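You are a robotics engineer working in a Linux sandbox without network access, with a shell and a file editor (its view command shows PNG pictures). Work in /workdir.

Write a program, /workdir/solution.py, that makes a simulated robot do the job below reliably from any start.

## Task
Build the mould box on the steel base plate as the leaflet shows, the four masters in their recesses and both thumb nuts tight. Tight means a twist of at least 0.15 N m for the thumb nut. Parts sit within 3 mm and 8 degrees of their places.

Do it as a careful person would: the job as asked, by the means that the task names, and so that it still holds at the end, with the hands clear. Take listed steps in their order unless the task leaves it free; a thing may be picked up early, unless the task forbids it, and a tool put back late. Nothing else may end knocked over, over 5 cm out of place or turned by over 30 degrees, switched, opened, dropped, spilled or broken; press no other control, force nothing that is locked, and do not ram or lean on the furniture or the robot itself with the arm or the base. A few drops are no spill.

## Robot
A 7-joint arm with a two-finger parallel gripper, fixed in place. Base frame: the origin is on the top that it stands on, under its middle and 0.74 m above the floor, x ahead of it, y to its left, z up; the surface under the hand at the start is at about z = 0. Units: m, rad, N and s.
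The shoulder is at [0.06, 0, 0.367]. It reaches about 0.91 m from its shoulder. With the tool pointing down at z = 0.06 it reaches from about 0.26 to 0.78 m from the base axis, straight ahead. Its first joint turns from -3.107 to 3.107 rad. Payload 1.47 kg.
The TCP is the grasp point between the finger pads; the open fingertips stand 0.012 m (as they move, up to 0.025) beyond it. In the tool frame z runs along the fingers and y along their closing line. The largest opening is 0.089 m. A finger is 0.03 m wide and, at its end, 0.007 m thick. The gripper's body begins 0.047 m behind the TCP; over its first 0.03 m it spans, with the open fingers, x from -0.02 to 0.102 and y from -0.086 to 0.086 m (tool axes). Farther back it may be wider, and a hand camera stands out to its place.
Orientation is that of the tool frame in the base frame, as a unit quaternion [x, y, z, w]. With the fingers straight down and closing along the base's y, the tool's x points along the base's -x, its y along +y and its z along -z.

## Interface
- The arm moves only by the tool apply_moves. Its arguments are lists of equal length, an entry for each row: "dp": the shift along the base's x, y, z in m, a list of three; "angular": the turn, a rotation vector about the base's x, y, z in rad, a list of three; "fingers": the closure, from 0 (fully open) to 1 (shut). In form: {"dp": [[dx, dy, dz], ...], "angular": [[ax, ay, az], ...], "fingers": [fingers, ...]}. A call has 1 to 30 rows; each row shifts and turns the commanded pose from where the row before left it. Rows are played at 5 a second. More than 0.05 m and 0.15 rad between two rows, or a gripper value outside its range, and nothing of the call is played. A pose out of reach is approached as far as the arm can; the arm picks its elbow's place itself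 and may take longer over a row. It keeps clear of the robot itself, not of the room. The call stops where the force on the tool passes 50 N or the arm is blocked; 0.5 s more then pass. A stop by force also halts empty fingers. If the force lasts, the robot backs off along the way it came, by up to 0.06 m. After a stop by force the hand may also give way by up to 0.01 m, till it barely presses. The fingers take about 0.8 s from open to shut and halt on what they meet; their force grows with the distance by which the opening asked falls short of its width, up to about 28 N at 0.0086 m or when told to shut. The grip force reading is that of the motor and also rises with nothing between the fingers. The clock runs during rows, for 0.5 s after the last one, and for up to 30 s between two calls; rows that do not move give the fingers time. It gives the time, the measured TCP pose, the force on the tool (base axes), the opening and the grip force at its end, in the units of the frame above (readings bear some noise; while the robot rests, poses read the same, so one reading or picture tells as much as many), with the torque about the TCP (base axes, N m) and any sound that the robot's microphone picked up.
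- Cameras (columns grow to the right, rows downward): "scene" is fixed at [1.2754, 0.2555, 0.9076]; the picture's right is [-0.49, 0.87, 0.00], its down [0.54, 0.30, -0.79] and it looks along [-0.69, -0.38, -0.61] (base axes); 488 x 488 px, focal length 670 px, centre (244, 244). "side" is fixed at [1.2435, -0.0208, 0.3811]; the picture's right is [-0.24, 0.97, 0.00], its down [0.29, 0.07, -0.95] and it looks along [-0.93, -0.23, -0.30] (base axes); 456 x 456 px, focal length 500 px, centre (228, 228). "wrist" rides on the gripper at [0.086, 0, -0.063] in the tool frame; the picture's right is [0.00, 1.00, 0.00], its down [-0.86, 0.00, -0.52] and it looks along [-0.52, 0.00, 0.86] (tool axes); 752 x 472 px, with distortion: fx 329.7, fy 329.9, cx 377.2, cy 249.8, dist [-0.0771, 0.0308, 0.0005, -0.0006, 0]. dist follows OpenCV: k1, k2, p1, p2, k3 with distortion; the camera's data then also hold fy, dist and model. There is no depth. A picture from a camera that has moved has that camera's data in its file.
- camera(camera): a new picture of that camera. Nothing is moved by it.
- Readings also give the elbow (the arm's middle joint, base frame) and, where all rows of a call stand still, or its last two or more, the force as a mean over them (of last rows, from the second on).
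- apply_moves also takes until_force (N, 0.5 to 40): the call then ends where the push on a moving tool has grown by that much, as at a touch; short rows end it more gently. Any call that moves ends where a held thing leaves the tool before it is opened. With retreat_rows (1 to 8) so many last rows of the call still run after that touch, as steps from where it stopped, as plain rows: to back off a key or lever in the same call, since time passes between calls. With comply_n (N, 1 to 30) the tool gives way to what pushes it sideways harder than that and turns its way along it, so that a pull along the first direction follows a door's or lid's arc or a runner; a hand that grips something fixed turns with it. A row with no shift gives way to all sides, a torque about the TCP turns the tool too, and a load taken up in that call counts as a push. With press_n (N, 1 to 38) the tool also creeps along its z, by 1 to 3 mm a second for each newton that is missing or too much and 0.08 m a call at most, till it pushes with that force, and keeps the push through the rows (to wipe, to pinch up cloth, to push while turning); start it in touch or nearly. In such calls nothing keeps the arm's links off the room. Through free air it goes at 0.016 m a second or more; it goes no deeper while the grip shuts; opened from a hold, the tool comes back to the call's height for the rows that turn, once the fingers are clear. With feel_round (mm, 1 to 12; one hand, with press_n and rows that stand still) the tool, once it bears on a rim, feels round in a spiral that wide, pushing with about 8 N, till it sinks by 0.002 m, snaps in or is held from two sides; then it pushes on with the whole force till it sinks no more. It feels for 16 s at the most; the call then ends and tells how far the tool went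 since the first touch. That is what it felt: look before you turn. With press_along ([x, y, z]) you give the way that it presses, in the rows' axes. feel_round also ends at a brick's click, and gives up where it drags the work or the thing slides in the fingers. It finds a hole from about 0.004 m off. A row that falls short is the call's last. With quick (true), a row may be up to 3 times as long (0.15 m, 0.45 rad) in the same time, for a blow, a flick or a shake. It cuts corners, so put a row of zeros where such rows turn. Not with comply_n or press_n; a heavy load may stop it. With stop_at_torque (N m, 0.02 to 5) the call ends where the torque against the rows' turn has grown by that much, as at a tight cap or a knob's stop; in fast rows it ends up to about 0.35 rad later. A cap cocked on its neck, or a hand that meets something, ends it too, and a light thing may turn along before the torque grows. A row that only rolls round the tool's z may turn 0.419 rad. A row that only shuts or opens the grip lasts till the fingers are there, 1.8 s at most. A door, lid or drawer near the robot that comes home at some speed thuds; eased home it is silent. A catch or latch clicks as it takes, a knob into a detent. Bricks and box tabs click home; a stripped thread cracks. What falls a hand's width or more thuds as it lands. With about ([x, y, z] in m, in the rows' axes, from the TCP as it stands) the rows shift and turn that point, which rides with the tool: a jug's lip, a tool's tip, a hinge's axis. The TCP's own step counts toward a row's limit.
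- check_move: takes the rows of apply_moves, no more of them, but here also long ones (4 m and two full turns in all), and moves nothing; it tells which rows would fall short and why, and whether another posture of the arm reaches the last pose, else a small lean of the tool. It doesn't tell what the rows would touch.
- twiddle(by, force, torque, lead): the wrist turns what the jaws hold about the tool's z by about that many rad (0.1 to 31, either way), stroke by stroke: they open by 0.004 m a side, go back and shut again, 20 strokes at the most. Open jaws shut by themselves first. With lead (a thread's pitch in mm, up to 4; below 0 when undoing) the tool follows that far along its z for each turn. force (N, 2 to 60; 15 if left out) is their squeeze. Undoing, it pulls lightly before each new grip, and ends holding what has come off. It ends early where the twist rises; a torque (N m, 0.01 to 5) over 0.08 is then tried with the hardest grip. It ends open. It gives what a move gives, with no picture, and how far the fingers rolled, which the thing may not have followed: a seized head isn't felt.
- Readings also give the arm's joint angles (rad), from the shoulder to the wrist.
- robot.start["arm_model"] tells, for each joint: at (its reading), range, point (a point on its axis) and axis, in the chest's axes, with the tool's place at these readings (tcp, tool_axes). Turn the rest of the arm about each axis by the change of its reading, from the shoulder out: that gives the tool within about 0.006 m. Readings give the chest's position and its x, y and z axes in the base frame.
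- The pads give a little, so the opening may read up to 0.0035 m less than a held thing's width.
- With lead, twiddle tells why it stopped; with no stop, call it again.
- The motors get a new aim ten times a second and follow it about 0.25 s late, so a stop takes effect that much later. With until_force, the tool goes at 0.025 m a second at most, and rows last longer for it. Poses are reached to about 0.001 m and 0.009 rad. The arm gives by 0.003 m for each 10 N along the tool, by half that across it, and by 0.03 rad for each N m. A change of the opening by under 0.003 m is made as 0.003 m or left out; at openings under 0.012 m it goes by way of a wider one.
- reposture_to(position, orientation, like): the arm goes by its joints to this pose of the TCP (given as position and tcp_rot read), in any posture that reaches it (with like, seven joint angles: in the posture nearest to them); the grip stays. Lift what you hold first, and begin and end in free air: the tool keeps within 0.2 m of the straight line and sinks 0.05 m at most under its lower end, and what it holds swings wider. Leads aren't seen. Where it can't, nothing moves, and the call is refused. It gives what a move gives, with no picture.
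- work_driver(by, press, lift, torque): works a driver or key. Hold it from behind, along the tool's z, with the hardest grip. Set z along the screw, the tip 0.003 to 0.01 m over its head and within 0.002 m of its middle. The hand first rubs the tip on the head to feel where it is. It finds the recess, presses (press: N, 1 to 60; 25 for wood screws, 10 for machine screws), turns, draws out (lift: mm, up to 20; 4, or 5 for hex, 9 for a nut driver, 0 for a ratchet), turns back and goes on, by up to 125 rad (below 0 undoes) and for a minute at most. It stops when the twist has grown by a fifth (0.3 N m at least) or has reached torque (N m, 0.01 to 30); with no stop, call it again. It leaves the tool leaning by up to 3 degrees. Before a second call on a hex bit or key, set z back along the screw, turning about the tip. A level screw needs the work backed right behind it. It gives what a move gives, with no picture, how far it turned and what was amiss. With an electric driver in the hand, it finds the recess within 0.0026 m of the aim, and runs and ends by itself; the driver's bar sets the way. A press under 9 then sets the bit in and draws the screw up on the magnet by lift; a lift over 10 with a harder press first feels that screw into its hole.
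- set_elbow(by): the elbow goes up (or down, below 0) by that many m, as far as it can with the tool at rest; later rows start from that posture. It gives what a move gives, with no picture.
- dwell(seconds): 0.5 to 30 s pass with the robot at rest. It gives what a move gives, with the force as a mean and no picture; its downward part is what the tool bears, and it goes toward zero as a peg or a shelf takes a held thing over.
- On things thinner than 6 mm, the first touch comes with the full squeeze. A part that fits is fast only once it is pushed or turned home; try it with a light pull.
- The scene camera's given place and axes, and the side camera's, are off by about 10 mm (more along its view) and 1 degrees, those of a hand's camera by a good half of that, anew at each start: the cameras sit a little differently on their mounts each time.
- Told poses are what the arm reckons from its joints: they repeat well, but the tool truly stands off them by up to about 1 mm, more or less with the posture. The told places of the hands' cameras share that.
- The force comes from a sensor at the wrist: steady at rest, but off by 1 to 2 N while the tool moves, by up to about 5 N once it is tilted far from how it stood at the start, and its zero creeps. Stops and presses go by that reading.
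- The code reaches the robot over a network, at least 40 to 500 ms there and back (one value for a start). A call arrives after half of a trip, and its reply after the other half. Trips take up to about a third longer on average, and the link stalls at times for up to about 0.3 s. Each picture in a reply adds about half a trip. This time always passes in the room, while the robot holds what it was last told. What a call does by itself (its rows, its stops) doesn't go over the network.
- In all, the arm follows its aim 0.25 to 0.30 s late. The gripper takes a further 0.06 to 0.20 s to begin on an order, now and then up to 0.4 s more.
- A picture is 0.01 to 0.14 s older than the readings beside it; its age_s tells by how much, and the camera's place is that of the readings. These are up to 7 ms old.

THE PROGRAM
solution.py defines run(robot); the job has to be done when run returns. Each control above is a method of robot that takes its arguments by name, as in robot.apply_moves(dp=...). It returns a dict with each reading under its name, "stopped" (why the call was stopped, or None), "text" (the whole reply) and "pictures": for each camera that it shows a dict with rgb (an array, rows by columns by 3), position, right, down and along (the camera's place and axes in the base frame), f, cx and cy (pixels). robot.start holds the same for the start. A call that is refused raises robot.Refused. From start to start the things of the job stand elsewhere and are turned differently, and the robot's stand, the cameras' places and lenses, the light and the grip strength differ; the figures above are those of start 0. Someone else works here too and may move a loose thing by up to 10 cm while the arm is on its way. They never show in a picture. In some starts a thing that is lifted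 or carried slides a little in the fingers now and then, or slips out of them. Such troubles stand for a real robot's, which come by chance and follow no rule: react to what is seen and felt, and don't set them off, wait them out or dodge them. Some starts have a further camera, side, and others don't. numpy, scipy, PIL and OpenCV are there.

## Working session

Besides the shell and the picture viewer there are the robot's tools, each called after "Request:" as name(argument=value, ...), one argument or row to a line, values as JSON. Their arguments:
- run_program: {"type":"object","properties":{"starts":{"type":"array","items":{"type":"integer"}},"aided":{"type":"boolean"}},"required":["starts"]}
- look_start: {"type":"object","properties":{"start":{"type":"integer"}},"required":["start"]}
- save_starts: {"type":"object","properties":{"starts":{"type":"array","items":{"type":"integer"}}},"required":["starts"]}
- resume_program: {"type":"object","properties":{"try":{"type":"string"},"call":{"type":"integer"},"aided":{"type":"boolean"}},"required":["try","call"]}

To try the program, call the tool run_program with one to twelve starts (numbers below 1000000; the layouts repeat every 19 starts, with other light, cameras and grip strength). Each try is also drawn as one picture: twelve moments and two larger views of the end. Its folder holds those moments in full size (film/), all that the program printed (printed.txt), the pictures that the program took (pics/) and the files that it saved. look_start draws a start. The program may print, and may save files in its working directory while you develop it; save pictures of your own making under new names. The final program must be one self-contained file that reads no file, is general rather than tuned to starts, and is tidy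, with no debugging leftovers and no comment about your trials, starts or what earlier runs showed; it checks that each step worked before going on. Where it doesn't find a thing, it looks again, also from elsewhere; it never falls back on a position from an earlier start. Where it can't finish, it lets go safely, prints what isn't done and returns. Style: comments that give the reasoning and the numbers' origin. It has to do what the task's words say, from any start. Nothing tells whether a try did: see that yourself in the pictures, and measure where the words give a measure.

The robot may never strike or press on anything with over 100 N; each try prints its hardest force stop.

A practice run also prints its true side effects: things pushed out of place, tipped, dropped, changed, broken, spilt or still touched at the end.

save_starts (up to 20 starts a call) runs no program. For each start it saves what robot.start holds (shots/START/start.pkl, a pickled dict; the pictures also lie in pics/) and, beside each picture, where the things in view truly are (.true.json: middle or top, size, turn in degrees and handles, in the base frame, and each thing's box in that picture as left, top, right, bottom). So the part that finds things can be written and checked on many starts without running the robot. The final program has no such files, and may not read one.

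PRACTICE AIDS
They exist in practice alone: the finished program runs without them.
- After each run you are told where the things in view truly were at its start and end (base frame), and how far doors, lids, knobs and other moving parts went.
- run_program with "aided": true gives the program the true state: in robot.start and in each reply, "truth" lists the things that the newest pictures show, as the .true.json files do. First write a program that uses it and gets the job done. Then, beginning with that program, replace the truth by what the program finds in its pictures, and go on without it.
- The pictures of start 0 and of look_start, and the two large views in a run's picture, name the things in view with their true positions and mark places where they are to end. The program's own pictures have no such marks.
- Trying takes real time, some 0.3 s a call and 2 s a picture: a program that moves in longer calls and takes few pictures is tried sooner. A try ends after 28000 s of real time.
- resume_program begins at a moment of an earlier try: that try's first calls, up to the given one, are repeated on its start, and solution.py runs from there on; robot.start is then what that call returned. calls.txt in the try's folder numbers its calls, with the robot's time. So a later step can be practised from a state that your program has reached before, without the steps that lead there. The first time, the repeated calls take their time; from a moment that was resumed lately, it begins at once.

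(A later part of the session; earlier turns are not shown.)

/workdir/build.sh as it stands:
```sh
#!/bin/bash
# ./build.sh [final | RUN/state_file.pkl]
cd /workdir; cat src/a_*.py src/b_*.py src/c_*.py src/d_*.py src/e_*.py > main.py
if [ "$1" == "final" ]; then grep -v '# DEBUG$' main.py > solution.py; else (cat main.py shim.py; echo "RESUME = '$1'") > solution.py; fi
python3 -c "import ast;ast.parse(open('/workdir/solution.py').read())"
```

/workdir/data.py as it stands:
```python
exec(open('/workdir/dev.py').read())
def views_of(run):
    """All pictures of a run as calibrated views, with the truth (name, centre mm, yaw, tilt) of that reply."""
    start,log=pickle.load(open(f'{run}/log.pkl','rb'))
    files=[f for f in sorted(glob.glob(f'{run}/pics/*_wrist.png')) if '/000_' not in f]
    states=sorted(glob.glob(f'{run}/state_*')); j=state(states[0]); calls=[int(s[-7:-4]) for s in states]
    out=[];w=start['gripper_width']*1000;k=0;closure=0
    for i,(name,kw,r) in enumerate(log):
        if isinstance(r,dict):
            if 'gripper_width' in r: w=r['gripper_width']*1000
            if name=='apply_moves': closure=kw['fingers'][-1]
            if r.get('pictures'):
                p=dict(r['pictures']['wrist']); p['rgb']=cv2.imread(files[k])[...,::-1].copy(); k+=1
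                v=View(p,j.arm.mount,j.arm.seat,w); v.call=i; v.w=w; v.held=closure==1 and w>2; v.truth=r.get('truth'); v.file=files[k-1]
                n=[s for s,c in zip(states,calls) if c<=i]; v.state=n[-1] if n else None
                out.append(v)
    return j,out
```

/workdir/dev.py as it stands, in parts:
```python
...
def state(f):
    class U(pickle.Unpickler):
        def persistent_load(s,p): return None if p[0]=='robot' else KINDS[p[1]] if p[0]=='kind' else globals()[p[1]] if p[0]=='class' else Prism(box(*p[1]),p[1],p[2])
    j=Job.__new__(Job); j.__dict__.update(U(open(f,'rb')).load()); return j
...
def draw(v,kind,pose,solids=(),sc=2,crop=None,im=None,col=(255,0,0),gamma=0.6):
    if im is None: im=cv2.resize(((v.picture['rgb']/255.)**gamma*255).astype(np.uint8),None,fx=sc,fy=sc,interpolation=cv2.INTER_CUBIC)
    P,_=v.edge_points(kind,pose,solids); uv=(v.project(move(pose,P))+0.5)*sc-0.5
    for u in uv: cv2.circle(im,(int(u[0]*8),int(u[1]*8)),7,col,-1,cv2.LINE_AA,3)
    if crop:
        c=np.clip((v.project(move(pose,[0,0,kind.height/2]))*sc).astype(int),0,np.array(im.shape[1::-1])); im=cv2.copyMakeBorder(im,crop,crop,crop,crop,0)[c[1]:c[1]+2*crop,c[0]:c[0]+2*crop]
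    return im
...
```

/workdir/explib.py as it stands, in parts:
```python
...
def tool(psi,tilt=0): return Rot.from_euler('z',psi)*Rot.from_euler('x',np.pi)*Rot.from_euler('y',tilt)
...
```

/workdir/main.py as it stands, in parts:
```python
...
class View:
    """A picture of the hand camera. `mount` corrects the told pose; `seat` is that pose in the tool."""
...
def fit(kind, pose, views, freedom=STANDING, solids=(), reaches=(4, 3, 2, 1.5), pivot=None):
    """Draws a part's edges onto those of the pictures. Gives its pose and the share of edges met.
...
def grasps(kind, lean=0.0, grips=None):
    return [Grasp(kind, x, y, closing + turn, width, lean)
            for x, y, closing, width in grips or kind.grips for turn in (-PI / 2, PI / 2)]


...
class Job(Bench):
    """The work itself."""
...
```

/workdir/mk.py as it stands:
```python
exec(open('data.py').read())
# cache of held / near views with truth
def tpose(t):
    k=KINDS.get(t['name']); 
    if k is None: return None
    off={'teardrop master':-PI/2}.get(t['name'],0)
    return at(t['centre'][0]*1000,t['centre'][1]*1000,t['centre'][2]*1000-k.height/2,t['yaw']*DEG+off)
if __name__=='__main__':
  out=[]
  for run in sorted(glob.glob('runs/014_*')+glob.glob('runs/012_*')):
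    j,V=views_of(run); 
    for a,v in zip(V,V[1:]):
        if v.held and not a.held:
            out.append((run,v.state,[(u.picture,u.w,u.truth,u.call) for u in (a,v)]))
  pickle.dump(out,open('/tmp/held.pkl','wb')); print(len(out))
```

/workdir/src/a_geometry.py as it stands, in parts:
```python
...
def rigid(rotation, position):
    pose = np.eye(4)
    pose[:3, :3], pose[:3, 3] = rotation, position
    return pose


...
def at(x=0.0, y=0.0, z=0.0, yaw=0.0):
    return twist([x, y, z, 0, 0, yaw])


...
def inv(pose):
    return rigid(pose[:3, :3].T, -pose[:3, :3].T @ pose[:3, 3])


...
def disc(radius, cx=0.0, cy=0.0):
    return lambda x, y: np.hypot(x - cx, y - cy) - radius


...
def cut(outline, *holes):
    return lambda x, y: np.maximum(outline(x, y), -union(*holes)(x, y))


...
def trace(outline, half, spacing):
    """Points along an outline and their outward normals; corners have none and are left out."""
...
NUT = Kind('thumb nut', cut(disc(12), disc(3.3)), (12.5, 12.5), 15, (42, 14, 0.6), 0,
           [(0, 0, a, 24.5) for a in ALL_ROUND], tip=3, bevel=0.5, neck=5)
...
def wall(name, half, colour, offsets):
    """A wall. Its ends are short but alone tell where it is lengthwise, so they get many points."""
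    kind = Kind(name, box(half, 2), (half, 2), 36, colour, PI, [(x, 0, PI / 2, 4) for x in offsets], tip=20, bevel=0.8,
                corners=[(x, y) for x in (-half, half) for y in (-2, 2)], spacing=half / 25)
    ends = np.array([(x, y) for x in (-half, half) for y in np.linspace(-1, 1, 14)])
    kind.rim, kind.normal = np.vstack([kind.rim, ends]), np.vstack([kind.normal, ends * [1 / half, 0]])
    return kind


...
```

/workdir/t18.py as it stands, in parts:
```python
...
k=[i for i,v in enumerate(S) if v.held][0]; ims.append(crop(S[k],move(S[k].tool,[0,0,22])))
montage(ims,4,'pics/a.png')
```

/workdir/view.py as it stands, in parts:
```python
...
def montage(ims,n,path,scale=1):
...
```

```bash
cd /workdir && sed -i 's/tip=20, bevel=0.8,/tip=20, bevel=1.2,/' src/a_geometry.py && ./build.sh && cat > g2.py <<'E'
def gauge(self, view):
    kind, solids, pivot = self.load.kind, self.solids(), view.tool @ at(z=20)
    guess = view.tool @ self.load.pose
    fits=[]
    for z in (0,2.5,5,7.5):
        pose, met = fit(kind, pivot @ at(z=z) @ inv(pivot) @ guess, [view], FREE, solids, pivot=pivot)
        fits.append((met-0.05*(z>0),pose,met))
    _,held,met=max(fits,key=lambda f:f[0])
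    print(f'  held {met:.2f} {(inv(view.tool) @ held - self.load.pose)[:3, 3].round(1)}',end='')
    self.load.pose = inv(view.tool) @ held
Job.gauge=gauge
E
(X="FREE=(0.1,0.4,0.2,0.001,0.001,0.01);exec(open('g2.py').read())" V=1 python3 t19.py > /tmp/a.txt)& X="FREE=(0.05,0.4,0.1,0.001,0.001,0.01);exec(open('g2.py').read())" V=1 python3 t19.py; wait; cat /tmp/a.txt
```

```text
runs/012_start1 corner post [1.7 0.3 0.5] [1.6 0.1 0.5]   held 0.36 [0.  0.1 0.1] plate 0.77 [0.3 0.  0. ] -0.1

runs/012_start2 corner post [-1.8  0.3  0.5] [-1.8  0.1  0.4]   held 0.78 [0.  0.2 0.1] plate 0.74 [ 0.5 -0.   0.4] 0.1

runs/012_start6 corner post [ 0.1 -0.4  4.4] [ 0.2 -0.2 -0.6]   held 0.55 [-0.  -0.2  5. ] plate 0.68 [ 0.  -0.4  0.3] 0.2

runs/012_start7 corner post [-1.5 -0.2  1.1] [-1.5 -0.2  0.9]   held 0.58 [ 0.  -0.   0.2] plate 0.73 [-0.2 -0.2  0.4] 0.4

runs/014_start10 teardrop master [2.2 0.  0.6] [ 2.2 -0.6  0.6]   held 0.30 [0.  0.6 0. ] plate 0.75 [-0.3 -0.1  0.2] 0.0

runs/014_start10 short wall [0.9 0.5 2.9] [ 0.9 -0.1  0.4]   held 0.68 [-0.   0.6  2.5] plate 0.84 [0.1 0.1 0.3] -0.1

runs/014_start12 long wall [ 1.8  0.5 -0.8] [ 1.9  1.  -0.8]   held 0.77 [-0.  -0.4 -0. ] plate 0.78 [-2.1  0.7 -0.9] -0.1

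runs/014_start12 long wall [-0.9 -0.1  3.2] [-0.9  0.2  0.7]   held 0.73 [ 0.  -0.3  2.5] plate 0.75 [-0.6  0.4 -0.1] 0.0

runs/014_start13 short wall [-1.5 -0.2  0.4] [-1.5  0.2  0.4]   held 0.68 [ 0.  -0.4  0.1] plate 0.84 [0.  0.3 0.2] 0.0

runs/014_start18 hexagon master [ 0.4  0.7 -1.7] [ 0.4 -0.4 -1.7]   held 0.35 [0.  1.1 0. ] plate 0.80 [-0.2  0.4  0.1] 0.1

runs/014_start18 teardrop master [ 1.7  0.  -0.5] [ 1.7 -0.1 -0.5]   held 0.39 [-0.   0.1 -0. ] plate 0.69 [-0.8  0.1 -0. ] 0.1

runs/014_start5 corner post [1.5 0.1 0.5] [ 1.5 -0.5  0.5]   held 0.53 [-0.   0.6 -0. ] plate 0.72 [-0.2 -0.2  0.1] 0.2

runs/014_start5 corner post [ 1.5  0.5 -0.6] [ 1.5 -0.  -3. ]   held 0.59 [-0.   0.6  2.4] plate 0.67 [-0.7  0.2 -0.6] 0.1

hexagon master   19 mean [ 0.03  0.41 -0.04  0.03  0.11 -0.31  0.2   0.67] sd [0.45 0.34 0.54 0.46 0.48 1.2  0.09 0.18]
teardrop master  17 mean [ 0.71  0.03  0.1   0.72 -0.12  0.13  0.2   0.57] sd [0.73 0.4  0.4  0.73 0.37 0.41 0.1  0.15]
heart master     19 mean [0.23 0.16 0.03 0.23 0.07 0.05 0.13 0.54] sd [0.6  0.35 0.2  0.61 0.45 0.21 0.07 0.17]
ring master      19 mean [-0.   -0.09 -0.08  0.   -0.21 -0.07  0.21  0.66] sd [0.44 0.33 0.37 0.46 0.31 0.39 0.09 0.15]
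corner post      60 mean [-0.04  0.06  0.24 -0.02 -0.18  0.12  0.17  0.66] sd [0.69 0.38 0.72 0.7  0.48 0.76 0.1  0.11]
short wall       14 mean [-0.12  0.27  0.45 -0.11  0.01  0.29  0.18  0.71] sd [0.67 0.26 0.74 0.68 0.26 0.25 0.07 0.08]
long wall        18 mean [-0.06  0.14  0.12 -0.05 -0.05 -0.28  0.19  0.74] sd [0.72 0.33 0.84 0.73 0.42 1.21 0.1  0.06]
clamp frame      9 mean [0.12 0.18 0.04 0.27 0.15 0.15 0.21 0.64] sd [0.35 0.41 0.4  0.44 0.39 0.55 0.1  0.07]
thumb nut        12 mean [-0.32  0.02  0.39 -0.3  -0.16  0.5   0.22  0.6 ] sd [0.77 0.48 0.46 0.78 0.43 0.42 0.11 0.14]
runs/012_start1 corner post [ 1.5  0.3 -0.1] [1.6 0.1 0.5]   held 0.36 [-0.1  0.2 -0.6] plate 0.76 [0.2 0.  0.1] -0.1

runs/012_start2 corner post [-1.8  0.3  0.5] [-1.8  0.1  0.4]   held 0.80 [0.1 0.2 0.2] plate 0.74 [ 0.5 -0.   0.4] 0.1

runs/012_start7 corner post [-1.4 -0.2  1.3] [-1.5 -0.2  0.9]   held 0.66 [ 0.1 -0.   0.4] plate 0.73 [-0.2 -0.2  0.4] 0.4

runs/014_start10 teardrop master [2.2 0.1 0.7] [ 2.2 -0.6  0.6]   held 0.31 [0.  0.6 0. ] plate 0.75 [-0.3 -0.1  0.2] 0.0

runs/014_start12 long wall [ 1.8  0.5 -0.8] [ 1.9  1.  -0.8]   held 0.78 [-0.  -0.4 -0. ] plate 0.78 [-2.1  0.7 -0.9] -0.1

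runs/014_start12 long wall [-0.9 -0.1  3.2] [-0.9  0.2  0.7]   held 0.73 [ 0.  -0.3  2.5] plate 0.75 [-0.6  0.4 -0.1] 0.0

runs/014_start13 short wall [-1.4 -0.2  0.7] [-1.5  0.2  0.4]   held 0.75 [ 0.1 -0.4  0.3] plate 0.84 [0.  0.3 0.2] 0.0

runs/014_start13 long wall [-1.  -0.3  2.5] [-1.1 -0.1 -0.1]   held 0.70 [ 0.1 -0.2  2.6] plate 0.86 [-0.3  0.1  0.1] -0.1

runs/014_start18 teardrop master [ 1.6  0.  -0.9] [ 1.7 -0.1 -0.5]   held 0.53 [-0.1  0.1 -0.3] plate 0.69 [-0.8  0.1 -0. ] 0.1

runs/014_start5 corner post [1.5 0.1 0.5] [ 1.5 -0.5  0.5]   held 0.54 [-0.1  0.6 -0. ] plate 0.72 [-0.2 -0.2  0.1] 0.2

runs/014_start5 corner post [ 1.4  0.5 -0.6] [ 1.5 -0.  -3. ]   held 0.62 [-0.1  0.6  2.3] plate 0.67 [-0.7  0.2 -0.6] 0.1

hexagon master   19 mean [ 0.02  0.36 -0.05  0.03  0.11 -0.31  0.2   0.82] sd [0.42 0.33 0.47 0.46 0.48 1.2  0.09 0.11]
teardrop master  17 mean [ 0.69  0.03 -0.02  0.72 -0.12  0.13  0.2   0.65] sd [0.71 0.39 0.45 0.73 0.37 0.41 0.1  0.13]
heart master     19 mean [ 0.22  0.16 -0.    0.23  0.07  0.05  0.13  0.69] sd [0.56 0.31 0.34 0.61 0.45 0.21 0.07 0.11]
ring master      19 mean [-0.   -0.12 -0.04 -0.   -0.21 -0.07  0.21  0.75] sd [0.41 0.28 0.36 0.46 0.31 0.39 0.09 0.08]
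corner post      60 mean [-0.07  0.06  0.11 -0.01 -0.18  0.12  0.17  0.71] sd [0.67 0.38 0.48 0.7  0.48 0.75 0.1  0.09]
short wall       14 mean [-0.15  0.26  0.17 -0.11  0.01  0.29  0.19  0.75] sd [0.64 0.25 0.34 0.68 0.26 0.25 0.06 0.09]
long wall        18 mean [-0.06  0.15  0.23 -0.05 -0.05 -0.28  0.19  0.76] sd [0.68 0.34 1.01 0.73 0.42 1.21 0.1  0.06]
clamp frame      9 mean [ 0.06  0.14 -0.07  0.27  0.15  0.15  0.19  0.68] sd [0.29 0.35 0.4  0.44 0.39 0.55 0.09 0.07]
thumb nut        12 mean [-0.36  0.04  0.19 -0.3  -0.15  0.5   0.22  0.7 ] sd [0.75 0.48 0.54 0.78 0.43 0.42 0.11 0.07]
```

```bash
cd /workdir && sed -i 's/met-0.05\*(z>0)/met-0.07*(z>0)/; s/\[view\], FREE, solids, pivot=pivot/[view], FREE, solids, (5,3,2,1.5), pivot/' g2.py; (X="FREE=(1,0.4,0.1,0.001,0.001,0.02);exec(open('g2.py').read())" V=1 python3 t19.py > /tmp/a.txt)& X="FREE=(1,0.4,0.25,0.001,0.002,0.02);exec(open('g2.py').read())" V=1 python3 t19.py | grep . | cut -c1-130; wait; grep . /tmp/a.txt | cut -c1-130
```

```text
runs/012_start1 corner post [-1.4  0.2  0.4] [-0.9 -0.3  0.6]   held 0.73 [-0.6  0.4 -0.2] plate 0.76 [ 0.5 -0.1 -0.2] 0.1
runs/012_start7 heart master [-1.5  0.2  2.1] [-0.1  0.2 -0.3]   held 0.68 [-1.4 -0.   2.4] plate 0.75 [0.2 0.5 0.2] 0.0
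runs/014_start12 long wall [ 1.7  0.6 -0.8] [ 1.9  1.  -0.8]   held 0.78 [-0.1 -0.4  0. ] plate 0.78 [-2.1  0.7 -0.9] -0.1
runs/014_start17 corner post [-1.5  0.4  0.2] [-0.9  0.1  0.4]   held 0.77 [-0.6  0.3 -0.1] plate 0.78 [ 0.5 -0.3  0.1] -0.0
runs/014_start18 thumb nut [-1.5  0.3 -0.1] [-0.6 -0.2  0.1]   held 0.78 [-0.9  0.5 -0.2] plate 0.81 [0.5 0.1 0.4] -0.2
hexagon master   19 mean [-0.19  0.27  0.14  0.03  0.11 -0.31  0.2   0.89] sd [0.33 0.33 0.39 0.46 0.48 1.2  0.09 0.03]
teardrop master  17 mean [ 0.24  0.01  0.04  0.72 -0.12  0.13  0.2   0.74] sd [0.45 0.41 0.4  0.73 0.37 0.41 0.1  0.06]
heart master     19 mean [-0.01  0.16  0.19  0.23  0.07  0.05  0.13  0.76] sd [0.5  0.31 0.49 0.61 0.45 0.21 0.07 0.07]
ring master      19 mean [-0.07 -0.11  0.01  0.   -0.21 -0.07  0.21  0.79] sd [0.34 0.28 0.36 0.46 0.31 0.39 0.1  0.05]
corner post      60 mean [-0.37  0.07  0.3  -0.01 -0.18  0.12  0.18  0.75] sd [0.53 0.37 0.43 0.71 0.48 0.75 0.09 0.06]
short wall       14 mean [-0.5   0.2   0.21 -0.11  0.01  0.29  0.19  0.83] sd [0.28 0.38 0.27 0.68 0.26 0.25 0.07 0.06]
long wall        18 mean [-0.12  0.14 -0.01 -0.05 -0.05 -0.28  0.2   0.82] sd [0.51 0.35 0.43 0.73 0.42 1.21 0.11 0.04]
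clamp frame      9 mean [-0.05  0.06 -0.04  0.27  0.15  0.15  0.16  0.72] sd [0.24 0.31 0.52 0.44 0.38 0.55 0.09 0.07]
thumb nut        12 mean [-0.69  0.03  0.36 -0.3  -0.15  0.5   0.21  0.72] sd [0.62 0.49 0.4  0.78 0.43 0.42 0.1  0.06]
runs/012_start1 corner post [-1.6  0.1  0.6] [-0.9 -0.3  0.6]   held 0.71 [-0.7  0.4 -0.1] plate 0.76 [ 0.5 -0.1 -0.2] 0.1
runs/012_start2 corner post [-1.5  0.3  0.4] [-1.8  0.1  0.4]   held 0.82 [ 0.4  0.1 -0. ] plate 0.74 [ 0.5 -0.   0.4] 0.1
runs/012_start6 corner post [-1.1 -0.5  1.8] [ 0.2 -0.2 -0.6]   held 0.72 [-1.2 -0.3  2.4] plate 0.68 [ 0.  -0.4  0.3] 0.2
runs/012_start7 heart master [-1.6  0.2  2.2] [-0.1  0.2 -0.3]   held 0.68 [-1.5 -0.   2.5] plate 0.75 [0.2 0.5 0.2] 0.0
runs/014_start12 long wall [ 1.7  0.6 -0.8] [ 1.9  1.  -0.8]   held 0.78 [-0.1 -0.4  0. ] plate 0.78 [-2.1  0.7 -0.9] -0.1
runs/014_start15 thumb nut [-1.4  0.1  0.6] [-0.8  0.1  0.6]   held 0.79 [-0.6 -0.1 -0. ] plate 0.80 [-0.2  0.1  0.4] 0.1
runs/014_start17 corner post [-1.6  0.4  0.3] [-0.9  0.1  0.4]   held 0.76 [-0.7  0.3 -0. ] plate 0.78 [ 0.5 -0.3  0.1] -0.0
runs/014_start18 thumb nut [-1.6  0.3  0. ] [-0.6 -0.2  0.1]   held 0.77 [-1.1  0.5 -0. ] plate 0.81 [0.5 0.  0.4] -0.2
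hexagon master   19 mean [-0.14  0.28  0.09  0.03  0.11 -0.31  0.2   0.88] sd [0.38 0.33 0.42 0.46 0.48 1.2  0.09 0.04]
teardrop master  17 mean [ 0.16  0.01  0.11  0.72 -0.12  0.13  0.2   0.74] sd [0.43 0.42 0.41 0.73 0.37 0.41 0.1  0.05]
heart master     19 mean [-0.    0.16  0.18  0.23  0.07  0.05  0.13  0.76] sd [0.54 0.3  0.51 0.61 0.45 0.21 0.07 0.07]
ring master      19 mean [-0.02 -0.12 -0.05  0.   -0.21 -0.07  0.21  0.79] sd [0.37 0.28 0.38 0.46 0.31 0.39 0.09 0.05]
corner post      60 mean [-0.33  0.07  0.26 -0.01 -0.18  0.12  0.18  0.74] sd [0.6  0.37 0.52 0.71 0.47 0.75 0.1  0.06]
short wall       14 mean [-0.52  0.21  0.27 -0.11  0.01  0.29  0.19  0.82] sd [0.29 0.38 0.25 0.68 0.26 0.25 0.07 0.06]
long wall        18 mean [-0.13  0.14 -0.   -0.05 -0.05 -0.28  0.19  0.81] sd [0.51 0.35 0.43 0.73 0.42 1.21 0.1  0.04]
clamp frame      9 mean [-0.08  0.08  0.06  0.27  0.15  0.15  0.2   0.69] sd [0.27 0.34 0.48 0.44 0.39 0.55 0.1  0.06]
thumb nut        12 mean [-0.82  0.03  0.47 -0.3  -0.16  0.5   0.22  0.71] sd [0.64 0.49 0.42 0.78 0.43 0.42 0.1  0.06]
```

```bash
cd /workdir && for v in "12,3.3,5,0.5" "12.3,3.3,5,0.5" "12.3,3.3,4,0.5" "12,3.3,4,0.5" "12.2,3.2,3,0.5" "12.2,3.2,4.5,0.5"; do echo $v; X="FREE=(1,0.4,0.25,0.001,0.002,0.02);exec(open('g2.py').read());r,h,n,b=$v;NUT.outline=cut(disc(r),disc(h));NUT.rim,NUT.normal=trace(NUT.outline,NUT.half,1.2);NUT.neck=n;NUT.bevel=b" K=nut python3 t19.py | grep . | cut -c1-130; done
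```

```text
12,3.3,5,0.5
thumb nut        12 mean [-0.69  0.03  0.36 -0.3  -0.15  0.5   0.21  0.72] sd [0.62 0.49 0.4  0.78 0.43 0.42 0.1  0.06]
12.3,3.3,5,0.5
thumb nut        12 mean [-0.97  0.01  0.58 -0.3  -0.15  0.5   0.22  0.7 ] sd [0.69 0.52 0.43 0.78 0.43 0.42 0.11 0.06]
12.3,3.3,4,0.5
thumb nut        12 mean [-1.52  0.02  0.86 -0.3  -0.15  0.5   0.21  0.74] sd [0.79 0.53 0.73 0.78 0.44 0.42 0.12 0.08]
12,3.3,4,0.5
thumb nut        12 mean [-0.9   0.03  0.44 -0.3  -0.15  0.5   0.21  0.81] sd [0.64 0.5  0.4  0.78 0.43 0.42 0.1  0.07]
12.2,3.2,3,0.5
thumb nut        12 mean [-1.22  0.03  0.65 -0.3  -0.15  0.5   0.21  0.69] sd [0.63 0.5  0.41 0.78 0.43 0.42 0.11 0.07]
12.2,3.2,4.5,0.5
thumb nut        12 mean [-1.06  0.02  0.58 -0.3  -0.15  0.5   0.21  0.8 ] sd [0.65 0.51 0.41 0.78 0.43 0.42 0.11 0.07]
```

```bash
cd /workdir && cat > t20.py <<'E'
__name__='x'; exec(open('mk.py').read())
D=[d for d in pickle.load(open('/tmp/held.pkl','rb')) if int(d[1][-14:-12])>=13]
S=[]
for run,st,pics in D:
    j=state(st); near,v=[View(p,j.arm.mount,j.arm.seat,w) for p,w,_,_ in pics]
    g=grasps(NUT)[0]; nom=rigid(np.diag([1,-1,-1.]),[0,0,inv(g.tool)[2,3]])
    S.append((v,v.tool@nom))
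print(len(S))
def ev(r,h,n,b,rb=None):
    NUT.outline=cut(disc(r),disc(h));NUT.rim,NUT.normal=trace(NUT.outline,NUT.half,1.2);NUT.neck=n;NUT.bevel=b
    F=[fit(NUT,p,[v],(1,1,1,.001,.001,.01),(),(5,3,2,1.5)) for v,p in S]
    return np.mean([f[1] for f in F]), np.mean([(inv(v.tool)@f[0]-inv(v.tool)@p)[:3,3] for f,(v,p) in zip(F,S)],0).round(2),F
res=[(*ev(r,h,n,b)[:2],(r,h,n,b)) for r in (11.6,11.8,12,12.2) for h in (3.1,3.3) for n in (4,4.5,5) for b in (0,0.3,0.55)]
res.sort(key=lambda r:-r[0])
for r in res[:6]: print(r)
F=ev(*res[0][2])[2]
montage([draw(v,NUT,f[0],sc=5,crop=240) for (v,p),f in list(zip(S,F))[::2][:6]],3,'pics/a.png')
E
python3 t20.py
```

```text
18
(np.float64(0.8233721902771869), array([ 0.31,  0.14, -0.78]), (11.8, 3.1, 4.5, 0.3))
(np.float64(0.8232698838095622), array([-0.38,  0.13, -0.07]), (11.8, 3.3, 4.5, 0))
(np.float64(0.8191486438123099), array([-0.62,  0.12,  0.03]), (12, 3.3, 4.5, 0.3))
(np.float64(0.818404560048961), array([-0.56,  0.13, -0.03]), (12, 3.1, 4.5, 0.3))
(np.float64(0.8177930378228664), array([-0.35,  0.14, -0.33]), (12, 3.1, 4, 0.55))
(np.float64(0.8175255556236399), array([-1.21,  0.13,  0.4 ]), (12.2, 3.1, 4, 0.55))
```

View /workdir/pics/a.png

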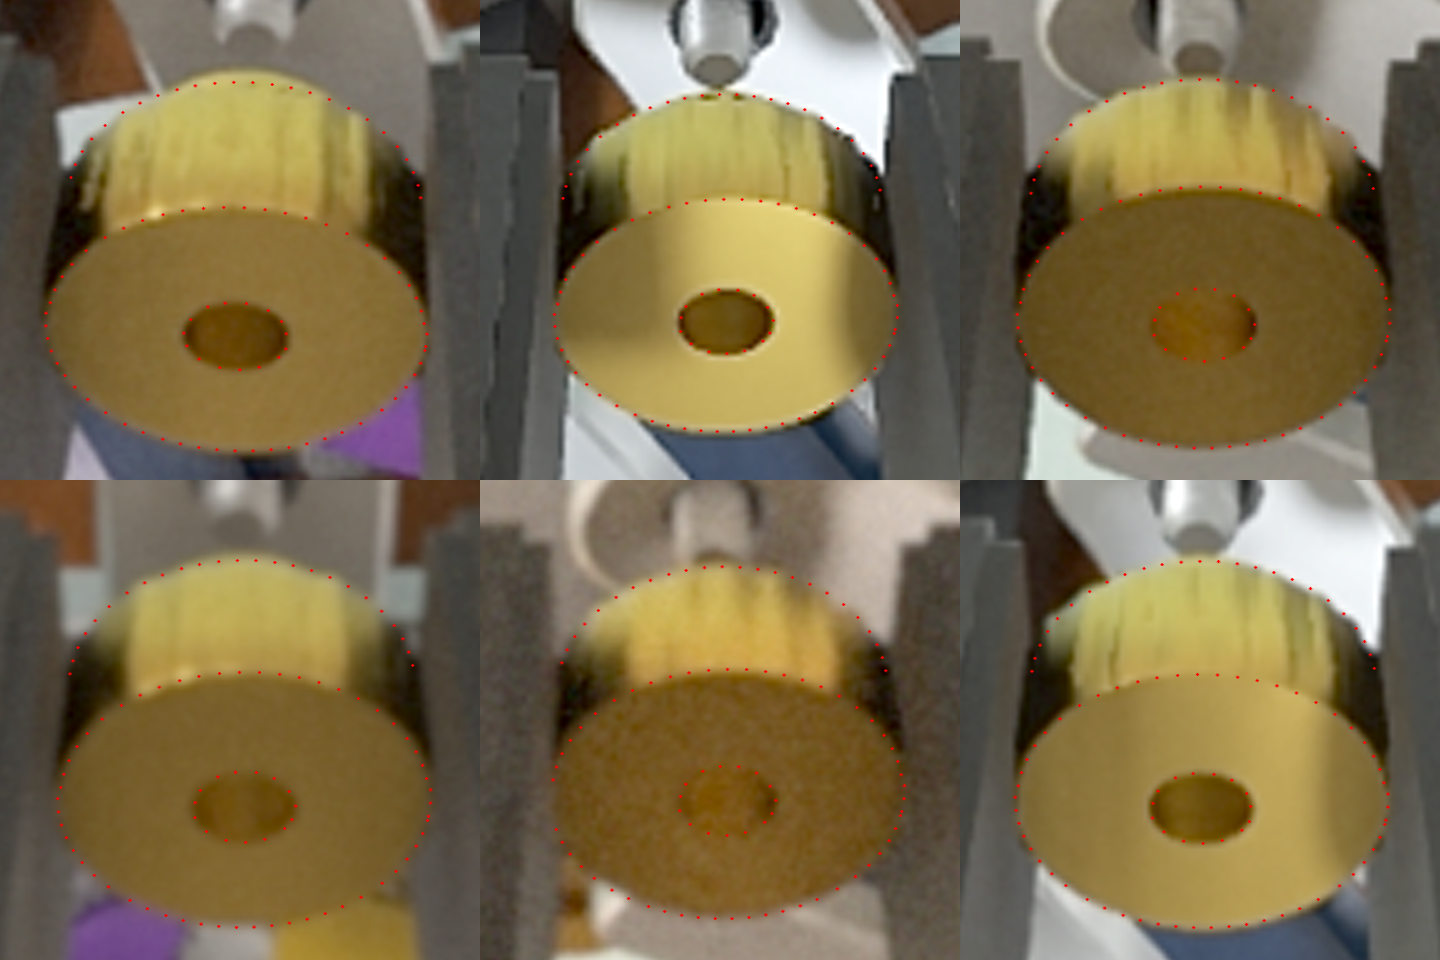

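```bash
cd /workdir && wc -l src/*.py && cat build.sh && cat src/a_geometry.py
```

```text
  329 src/a_geometry.py
  218 src/b_vision.py
  116 src/c_arm.py
  249 src/d_bench.py
  316 src/e_job.py
 1228 total
#!/bin/bash
# ./build.sh [final | RUN/state_file.pkl]
cd /workdir; cat src/a_*.py src/b_*.py src/c_*.py src/d_*.py src/e_*.py > main.py
if [ "$1" == "final" ]; then grep -v '# DEBUG$' main.py > solution.py; else (cat main.py shim.py; echo "RESUME = '$1'") > solution.py; fi
python3 -c "import ast;ast.parse(open('/workdir/solution.py').read())"
"""Builds the mould box: masters, corner posts, walls, clamp frame, thumb nuts.

Everything is found with the hand camera, by fitting the parts' known edges to its pictures. The
camera is first calibrated on the base plate. A part is looked at before it is taken, measured again
in the fingers over its place, set down by touch, and looked at once more where it sits.

Lengths are in mm and angles in rad; poses are 4 x 4 matrices in the robot's base frame.
"""
from itertools import islice

import cv2
import numpy as np
from scipy.ndimage import map_coordinates
from scipy.optimize import least_squares
from scipy.spatial.transform import Rotation

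PI = np.pi
DEG = PI / 180


class Setback(Exception):
    """A step went wrong in a way that a fresh attempt may mend."""


class Impasse(Exception):
    """The job cannot go on."""


# ------------------------------------------------------------------------------------------ poses

def rigid(rotation, position):
    pose = np.eye(4)
    pose[:3, :3], pose[:3, 3] = rotation, position
    return pose


def twist(six):
    """The pose made of a shift (three numbers) and a rotation vector (three more)."""
    return rigid(cv2.Rodrigues(np.array(six[3:], float))[0], six[:3])


def at(x=0.0, y=0.0, z=0.0, yaw=0.0):
    return twist([x, y, z, 0, 0, yaw])


def downward(position, heading, lean=0.0):
    """A tool pose, fingers down, the camera on the side of `heading`; the fingers lean towards it."""
    return at(*position, heading) @ twist([0, 0, 0, PI, 0, 0]) @ twist([0, 0, 0, 0, lean, 0])


def inv(pose):
    return rigid(pose[:3, :3].T, -pose[:3, :3].T @ pose[:3, 3])


def move(pose, points):
    return np.asarray(points, float) @ pose[:3, :3].T + pose[:3, 3]


def raised(pose, by):
    return at(z=by) @ pose


def rotvec(pose):
    return Rotation.from_matrix(pose[:3, :3]).as_rotvec()


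def yaw_of(pose):
    return np.arctan2(pose[1, 0], pose[0, 0])


def tilt_of(pose):
    return np.arccos(min(1.0, abs(pose[2, 2])))


def wrap(angle, period=2 * PI):
    return (angle + period / 2) % period - period / 2


def apart(a, b):
    """The distance between two poses, seen from above."""
    return np.linalg.norm(a[:2, 3] - b[:2, 3])


def blend(a, b, share):
    turn = twist([0, 0, 0, *(rotvec(b @ inv(a)) * share)])
    return rigid(turn[:3, :3] @ a[:3, :3], a[:3, 3] + (b[:3, 3] - a[:3, 3]) * share)


# ----------------------------------------------------------------------------------------- shapes
# An outline is a function (x, y) -> signed distance, below zero inside.

def disc(radius, cx=0.0, cy=0.0):
    return lambda x, y: np.hypot(x - cx, y - cy) - radius


def box(half_x, half_y, cx=0.0, cy=0.0, corner=0.0):
    def outline(x, y):
        u, v = abs(x - cx) - half_x + corner, abs(y - cy) - half_y + corner
        return np.hypot(np.maximum(u, 0), np.maximum(v, 0)) + np.minimum(np.maximum(u, v), 0) - corner
    return outline


def taper(big, small):
    """The hull of two discs, each given as (radius, x, y)."""
    (r0, x0, y0), (r1, x1, y1) = big, small
    length = np.hypot(x1 - x0, y1 - y0)
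    dx, dy, slope = (x1 - x0) / length, (y1 - y0) / length, (r0 - r1) / length

    def outline(x, y):
        u, v = (x - x0) * dx + (y - y0) * dy, abs((y - y0) * dx - (x - x0) * dy)
        nearest = np.clip(u - v * slope / np.sqrt(1 - slope ** 2), 0, length)
        return np.hypot(u - nearest, v) - (r0 - slope * nearest)
    return outline


def hexagon(half_flats):
    return lambda x, y: np.maximum(abs(y), abs(x) * np.sqrt(0.75) + abs(y) / 2) - half_flats


def union(*outlines):
    return lambda x, y: np.minimum.reduce([outline(x, y) for outline in outlines])


def cut(outline, *holes):
    return lambda x, y: np.maximum(outline(x, y), -union(*holes)(x, y))


def grown(outline, by, cx=0.0, cy=0.0):
    return lambda x, y: outline(x - cx, y - cy) - by


def trace(outline, half, spacing):
    """Points along an outline and their outward normals; corners have none and are left out."""
    def normals(p, step):
        x, y = p.T
        n = np.column_stack([outline(x + step, y) - outline(x - step, y),
                             outline(x, y + step) - outline(x, y - step)])
        return n / (np.linalg.norm(n, axis=1, keepdims=True) + 1e-9)

    cell, origin = 0.2, -np.array(half) - 2
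    x, y = np.meshgrid(*(np.arange(o, -o, cell) for o in origin))
    loops = cv2.findContours((outline(x, y) < 0).astype(np.uint8), cv2.RETR_LIST, cv2.CHAIN_APPROX_NONE)[0]
    points = np.vstack([loop[::round(spacing / cell), 0] for loop in loops]) * cell + origin
    points -= normals(points, 0.02) * outline(*points.T)[:, None]
    normal = normals(points, 0.02)
    along = normal[:, ::-1] * [-0.6, 0.6]
    straight = np.maximum(abs(outline(*(points + along).T)), abs(outline(*(points - along).T))) < 0.12
    return points[straight], normal[straight]


class Prism:
    """An outline drawn up from z = 0 to `height`; `half` is half its extent in x and y."""

    def __init__(self, outline, half, height):
        self.outline, self.half, self.height = outline, half, height

    def distance(self, points):
        side = self.outline(points[..., 0], points[..., 1])
        end = abs(points[..., 2] - self.height / 2) - self.height / 2
        return np.hypot(np.maximum(side, 0), np.maximum(end, 0)) + np.minimum(np.maximum(side, end), 0)

    def hides(self, points, eye):
        """Which lines of sight pass through the prism (all in its own frame)."""
        ray = eye - points + 1e-9
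        low = (np.array([-self.half[0], -self.half[1], 0]) - points) / ray
        high = (np.array([*self.half, self.height]) - points) / ray
        enter, leave = np.minimum(low, high).max(1).clip(0), np.maximum(low, high).min(1).clip(None, 1)
        hit = enter < leave
        share = np.linspace(enter[hit], leave[hit], 24)[..., None]
        hit[hit] = self.distance(points[hit] + ray[hit] * share).min(0, initial=1) < -0.15
        return hit


def block(x0, x1, y0, y1, z0, z1):
    """A box as a solid: a prism with its pose."""
    half = abs(x1 - x0) / 2, abs(y1 - y0) / 2
    return Prism(box(*half), half, z1 - z0), at((x0 + x1) / 2, (y0 + y1) / 2, z0)


def carried(pose, solids):
    return [(prism, pose @ own) for prism, own in solids]


class Kind(Prism):
    """A kind of part: its shape, its looks and how it may be gripped.

    colour: hue in degrees, its tolerance and the least saturation; None for black or bare metal.
    period: the turn after which it looks the same; 0 for a round part.
    grips: (x, y, closing direction, width) in the part's frame.
    tip: how high over the part's underside the fingertips end.
    """

    def __init__(self, name, outline, half, height, colour=None, period=2 * PI, grips=(), tip=0.0,
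                 bevel=0.0, neck=0.0, corners=(), spacing=1.2):
        super().__init__(outline, half, height)
        self.name, self.colour, self.period, self.grips, self.tip = name, colour, period, grips, tip
        self.bevel, self.neck, self.corners = bevel, neck, corners
        self.rim, self.normal = trace(outline, half, spacing)
        self.face = outline

    def edges(self, eye):
        """Points on the edges that show from `eye`, and the edges' directions (in the part's frame)."""
        outward = ((eye[:2] - self.rim) * self.normal).sum(1)
        tangent = np.column_stack([-self.normal[:, 1], self.normal[:, 0], np.zeros(len(outward))])
        points, along, bare = [], [], []
        for level, up in ((self.height, 1), (self.neck, -1)):
            # A bevel has two edges close together; only the one that makes the silhouette is sure.
            rise = up * (eye[2] - level)
            side, slope, end = outward > 0, outward + rise > 0, rise > 0
            for inset, drop, shown in ((1, 0, slope != end), (0, 1, slope != side), (0.5, 0.5, side & end & self.sharp)):
                rim = (self.rim - self.normal * inset * self.bevel)[shown]
                points.append(np.column_stack([rim, np.full(len(rim), level - up * drop * self.bevel)]))
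                along.append(tangent[shown])
                bare += [end] * len(rim)
        uprights = np.array([(x, y, z) for x, y in self.corners
                             for z in np.arange(2, self.height - 1, 2.0)]).reshape(-1, 3)
        points, along = np.vstack([*points, uprights]), np.vstack([*along, np.tile([0, 0, 1], (len(uprights), 1))])
        shown = np.array(bare + [False] * len(uprights), bool)
        shown[~shown] = ~self.hides(points[~shown], eye)
        return points[shown], along[shown]

    @property
    def sharp(self):
        return self.bevel < 0.6


# The parts' sizes were measured in close pictures of the hand camera. The masters are drawn as they
# lie in the plate, seen as in the leaflet's view from above: x to the right, the red mark at -y.
ALL_ROUND = np.arange(0, PI, 15 * DEG)
HEXAGON = Kind('hexagon master', hexagon(11.7), (13.5, 11.7), 12, (49, 14, 0.62), 60 * DEG,
               [(0, 0, a * DEG, 23.4) for a in (30, 90, 150)], tip=3.8, bevel=1.2)
TEARDROP = Kind('teardrop master', taper((10.45, 4, 0), (1.2, -13.3, 0)), (14.5, 10.5), 12, (140, 25, 0.42),
                2 * PI, [(3.5, 0, a * DEG, 21) for a in (58, 75, 90, 105, 122)], tip=3.8, bevel=1.2)
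HEART = Kind('heart master', union(*(taper((7, x, 4.3), (1.1, 0, -10.5)) for x in (-5.5, 5.5))),
             (12.6, 11.7), 12, (272, 22, 0.4), 2 * PI,
             [(0, 3, 0, 25), (0, 0, PI / 2, 23), (-2.5, 1.6, -42 * DEG, 22), (2.5, 1.6, 42 * DEG, 22)], tip=3.8, bevel=1.2)
RING = Kind('ring master', cut(disc(12.5), disc(5)), (12.5, 12.5), 12, (337, 18, 0.4), 0,
            [(0, 0, a, 25) for a in ALL_ROUND], tip=3.8, bevel=1.2)
NUT = Kind('thumb nut', cut(disc(12), disc(3.3)), (12.5, 12.5), 15, (42, 14, 0.6), 0,
           [(0, 0, a, 24.5) for a in ALL_ROUND], tip=3, bevel=0.5, neck=5)
POST = Kind('corner post', cut(box(10, 10), box(5.1, 2.5, -10, 0), box(2.5, 5.1, 0, -10)), (10, 10), 44,
            None, 2 * PI, [(0, 0, a, 20) for a in (0, PI / 2)], tip=22, bevel=1.2,
            corners=[(x, y) for x in (-10, 10) for y in (-10, 10)]
            + [(-10, -2.5), (-10, 2.5), (-2.5, -10), (2.5, -10)], spacing=0.8)


def wall(name, half, colour, offsets):
    """A wall. Its ends are short but alone tell where it is lengthwise, so they get many points."""
    kind = Kind(name, box(half, 2), (half, 2), 36, colour, PI, [(x, 0, PI / 2, 4) for x in offsets], tip=20, bevel=1.2,
                corners=[(x, y) for x in (-half, half) for y in (-2, 2)], spacing=half / 25)
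    ends = np.array([(x, y) for x in (-half, half) for y in np.linspace(-1, 1, 14)])
    kind.rim, kind.normal = np.vstack([kind.rim, ends]), np.vstack([kind.normal, ends * [1 / half, 0]])
    return kind


# A short wall is taken off its middle, so that the opening finger's rib passes beside the stud.
LONG_WALL = wall('long wall', 51.5, (216, 16, 0.55), [0])
SHORT_WALL = wall('short wall', 37.5, (25, 11, 0.72), [-14, 14])
STUD_X = 83.0
FRAME = Kind('clamp frame', cut(union(box(67, 53, corner=4), box(94, 12, corner=9)), box(52, 38.2),
                                disc(4, -STUD_X), disc(4, STUD_X)), (94, 53), 8, None, PI,
             [(0, y, PI / 2, 15) for y in (-45.5, 45.5)], tip=1, bevel=0.8, spacing=2)

# The plate: its top, the floors of its recesses and sockets, the studs' shoulders and their tips.
PLATE_TOP, RECESS_FLOOR, SOCKET_FLOOR, SHOULDER, STUD_TIP = 16.0, 13.0, 8.0, 52.0, 66.0
PLAY = 0.8  # what recesses, sockets and slots leave on each side
RECESSES = {HEXAGON: (23.5, 17), TEARDROP: (-23.5, -17), HEART: (23.5, -17), RING: (-23.5, 17)}
SOCKETS = [(57, 43), (-57, 43), (-57, -43), (57, -43)]


class Plate(Kind):
    """The base plate, known by the lines in its top: rim, sockets, recesses and red mark."""

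    def __init__(self):
        super().__init__('base plate', box(96, 62, corner=6), (96, 62), PLATE_TOP, (358, 14, 0.35), spacing=4)
        self.face = box(30, 3, 0, -57.4)
        lines = [self.face, grown(self.outline, -0.5), disc(12.5 + PLAY, *RECESSES[RING])]
        lines += [grown(kind.outline, PLAY, *RECESSES[kind]) for kind in (HEXAGON, TEARDROP, HEART)]
        lines += [box(10 + PLAY, 10 + PLAY, *xy) for xy in SOCKETS]
        self.rim, self.normal = map(np.vstack, zip(*(trace(line, self.half, 2.4) for line in lines)))
        self.studs = [(Prism(disc(radius), (radius, radius), top), at(x))
                      for x in (-STUD_X, STUD_X) for radius, top in ((7.5, SHOULDER), (3, STUD_TIP))]

    def edges(self, eye):
        points = np.column_stack([self.rim, np.full(len(self.rim), PLATE_TOP)])
        along = np.column_stack([-self.normal[:, 1], self.normal[:, 0], np.zeros(len(points))])
        shown = ~hidden(points, eye, self.studs)
        return points[shown], along[shown]


PLATE = Plate()


# ---------------------------------------------------------------------------------------- gripper

FULL_OPENING = 89.4  # the opening is this times (1 - closure), by the gripper's readings


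def tip_reach(width):
    """How far the fingertips stand beyond the TCP. They swing on 55 mm links (fitted to touches)."""
    return np.sqrt(55 ** 2 - (width / 2 - 9) ** 2) - 30


def finger_boxes(width):
    """The fingers in the tool's frame: the 7 mm blade, the narrow rib behind it, the knuckle, the link."""
    tip, pad = tip_reach(width), width / 2
    return [(-half, half, side * pad, side * (pad + thick), tip - top, tip - end)
            for half, thick, end, top in ((15.5, 7, 0, 38), (7, 13.5, 7.3, 38), (15.5, 19, 36, 50), (15.5, 36, 50, 75))
            for side in (-1, 1)]


# The rest of the hand, a little larger than it is: the body, the camera, the box on the far side.
BODY_BOXES = [(-42, 42, -68, 68, -200, -47), (42, 112, -32, 32, -130, -42), (-80, -42, -35, 35, -150, -75)]


def skin(boxes, spacing):
    """Points on the surfaces of boxes."""
    clouds = []
    for bounds in boxes:
        pairs = np.reshape(bounds, (3, 2))
        axes = [np.linspace(a, b, int(abs(b - a) / spacing) + 2) for a, b in pairs]
        grid = np.stack(np.meshgrid(*axes), -1).reshape(-1, 3)
        clouds.append(grid[((grid == pairs[:, 0]) | (grid == pairs[:, 1])).any(1)])
    return np.vstack(clouds)


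def hand_points(width, spacing=5):
    return np.vstack([skin(finger_boxes(width), spacing), skin(BODY_BOXES, 25)])
```

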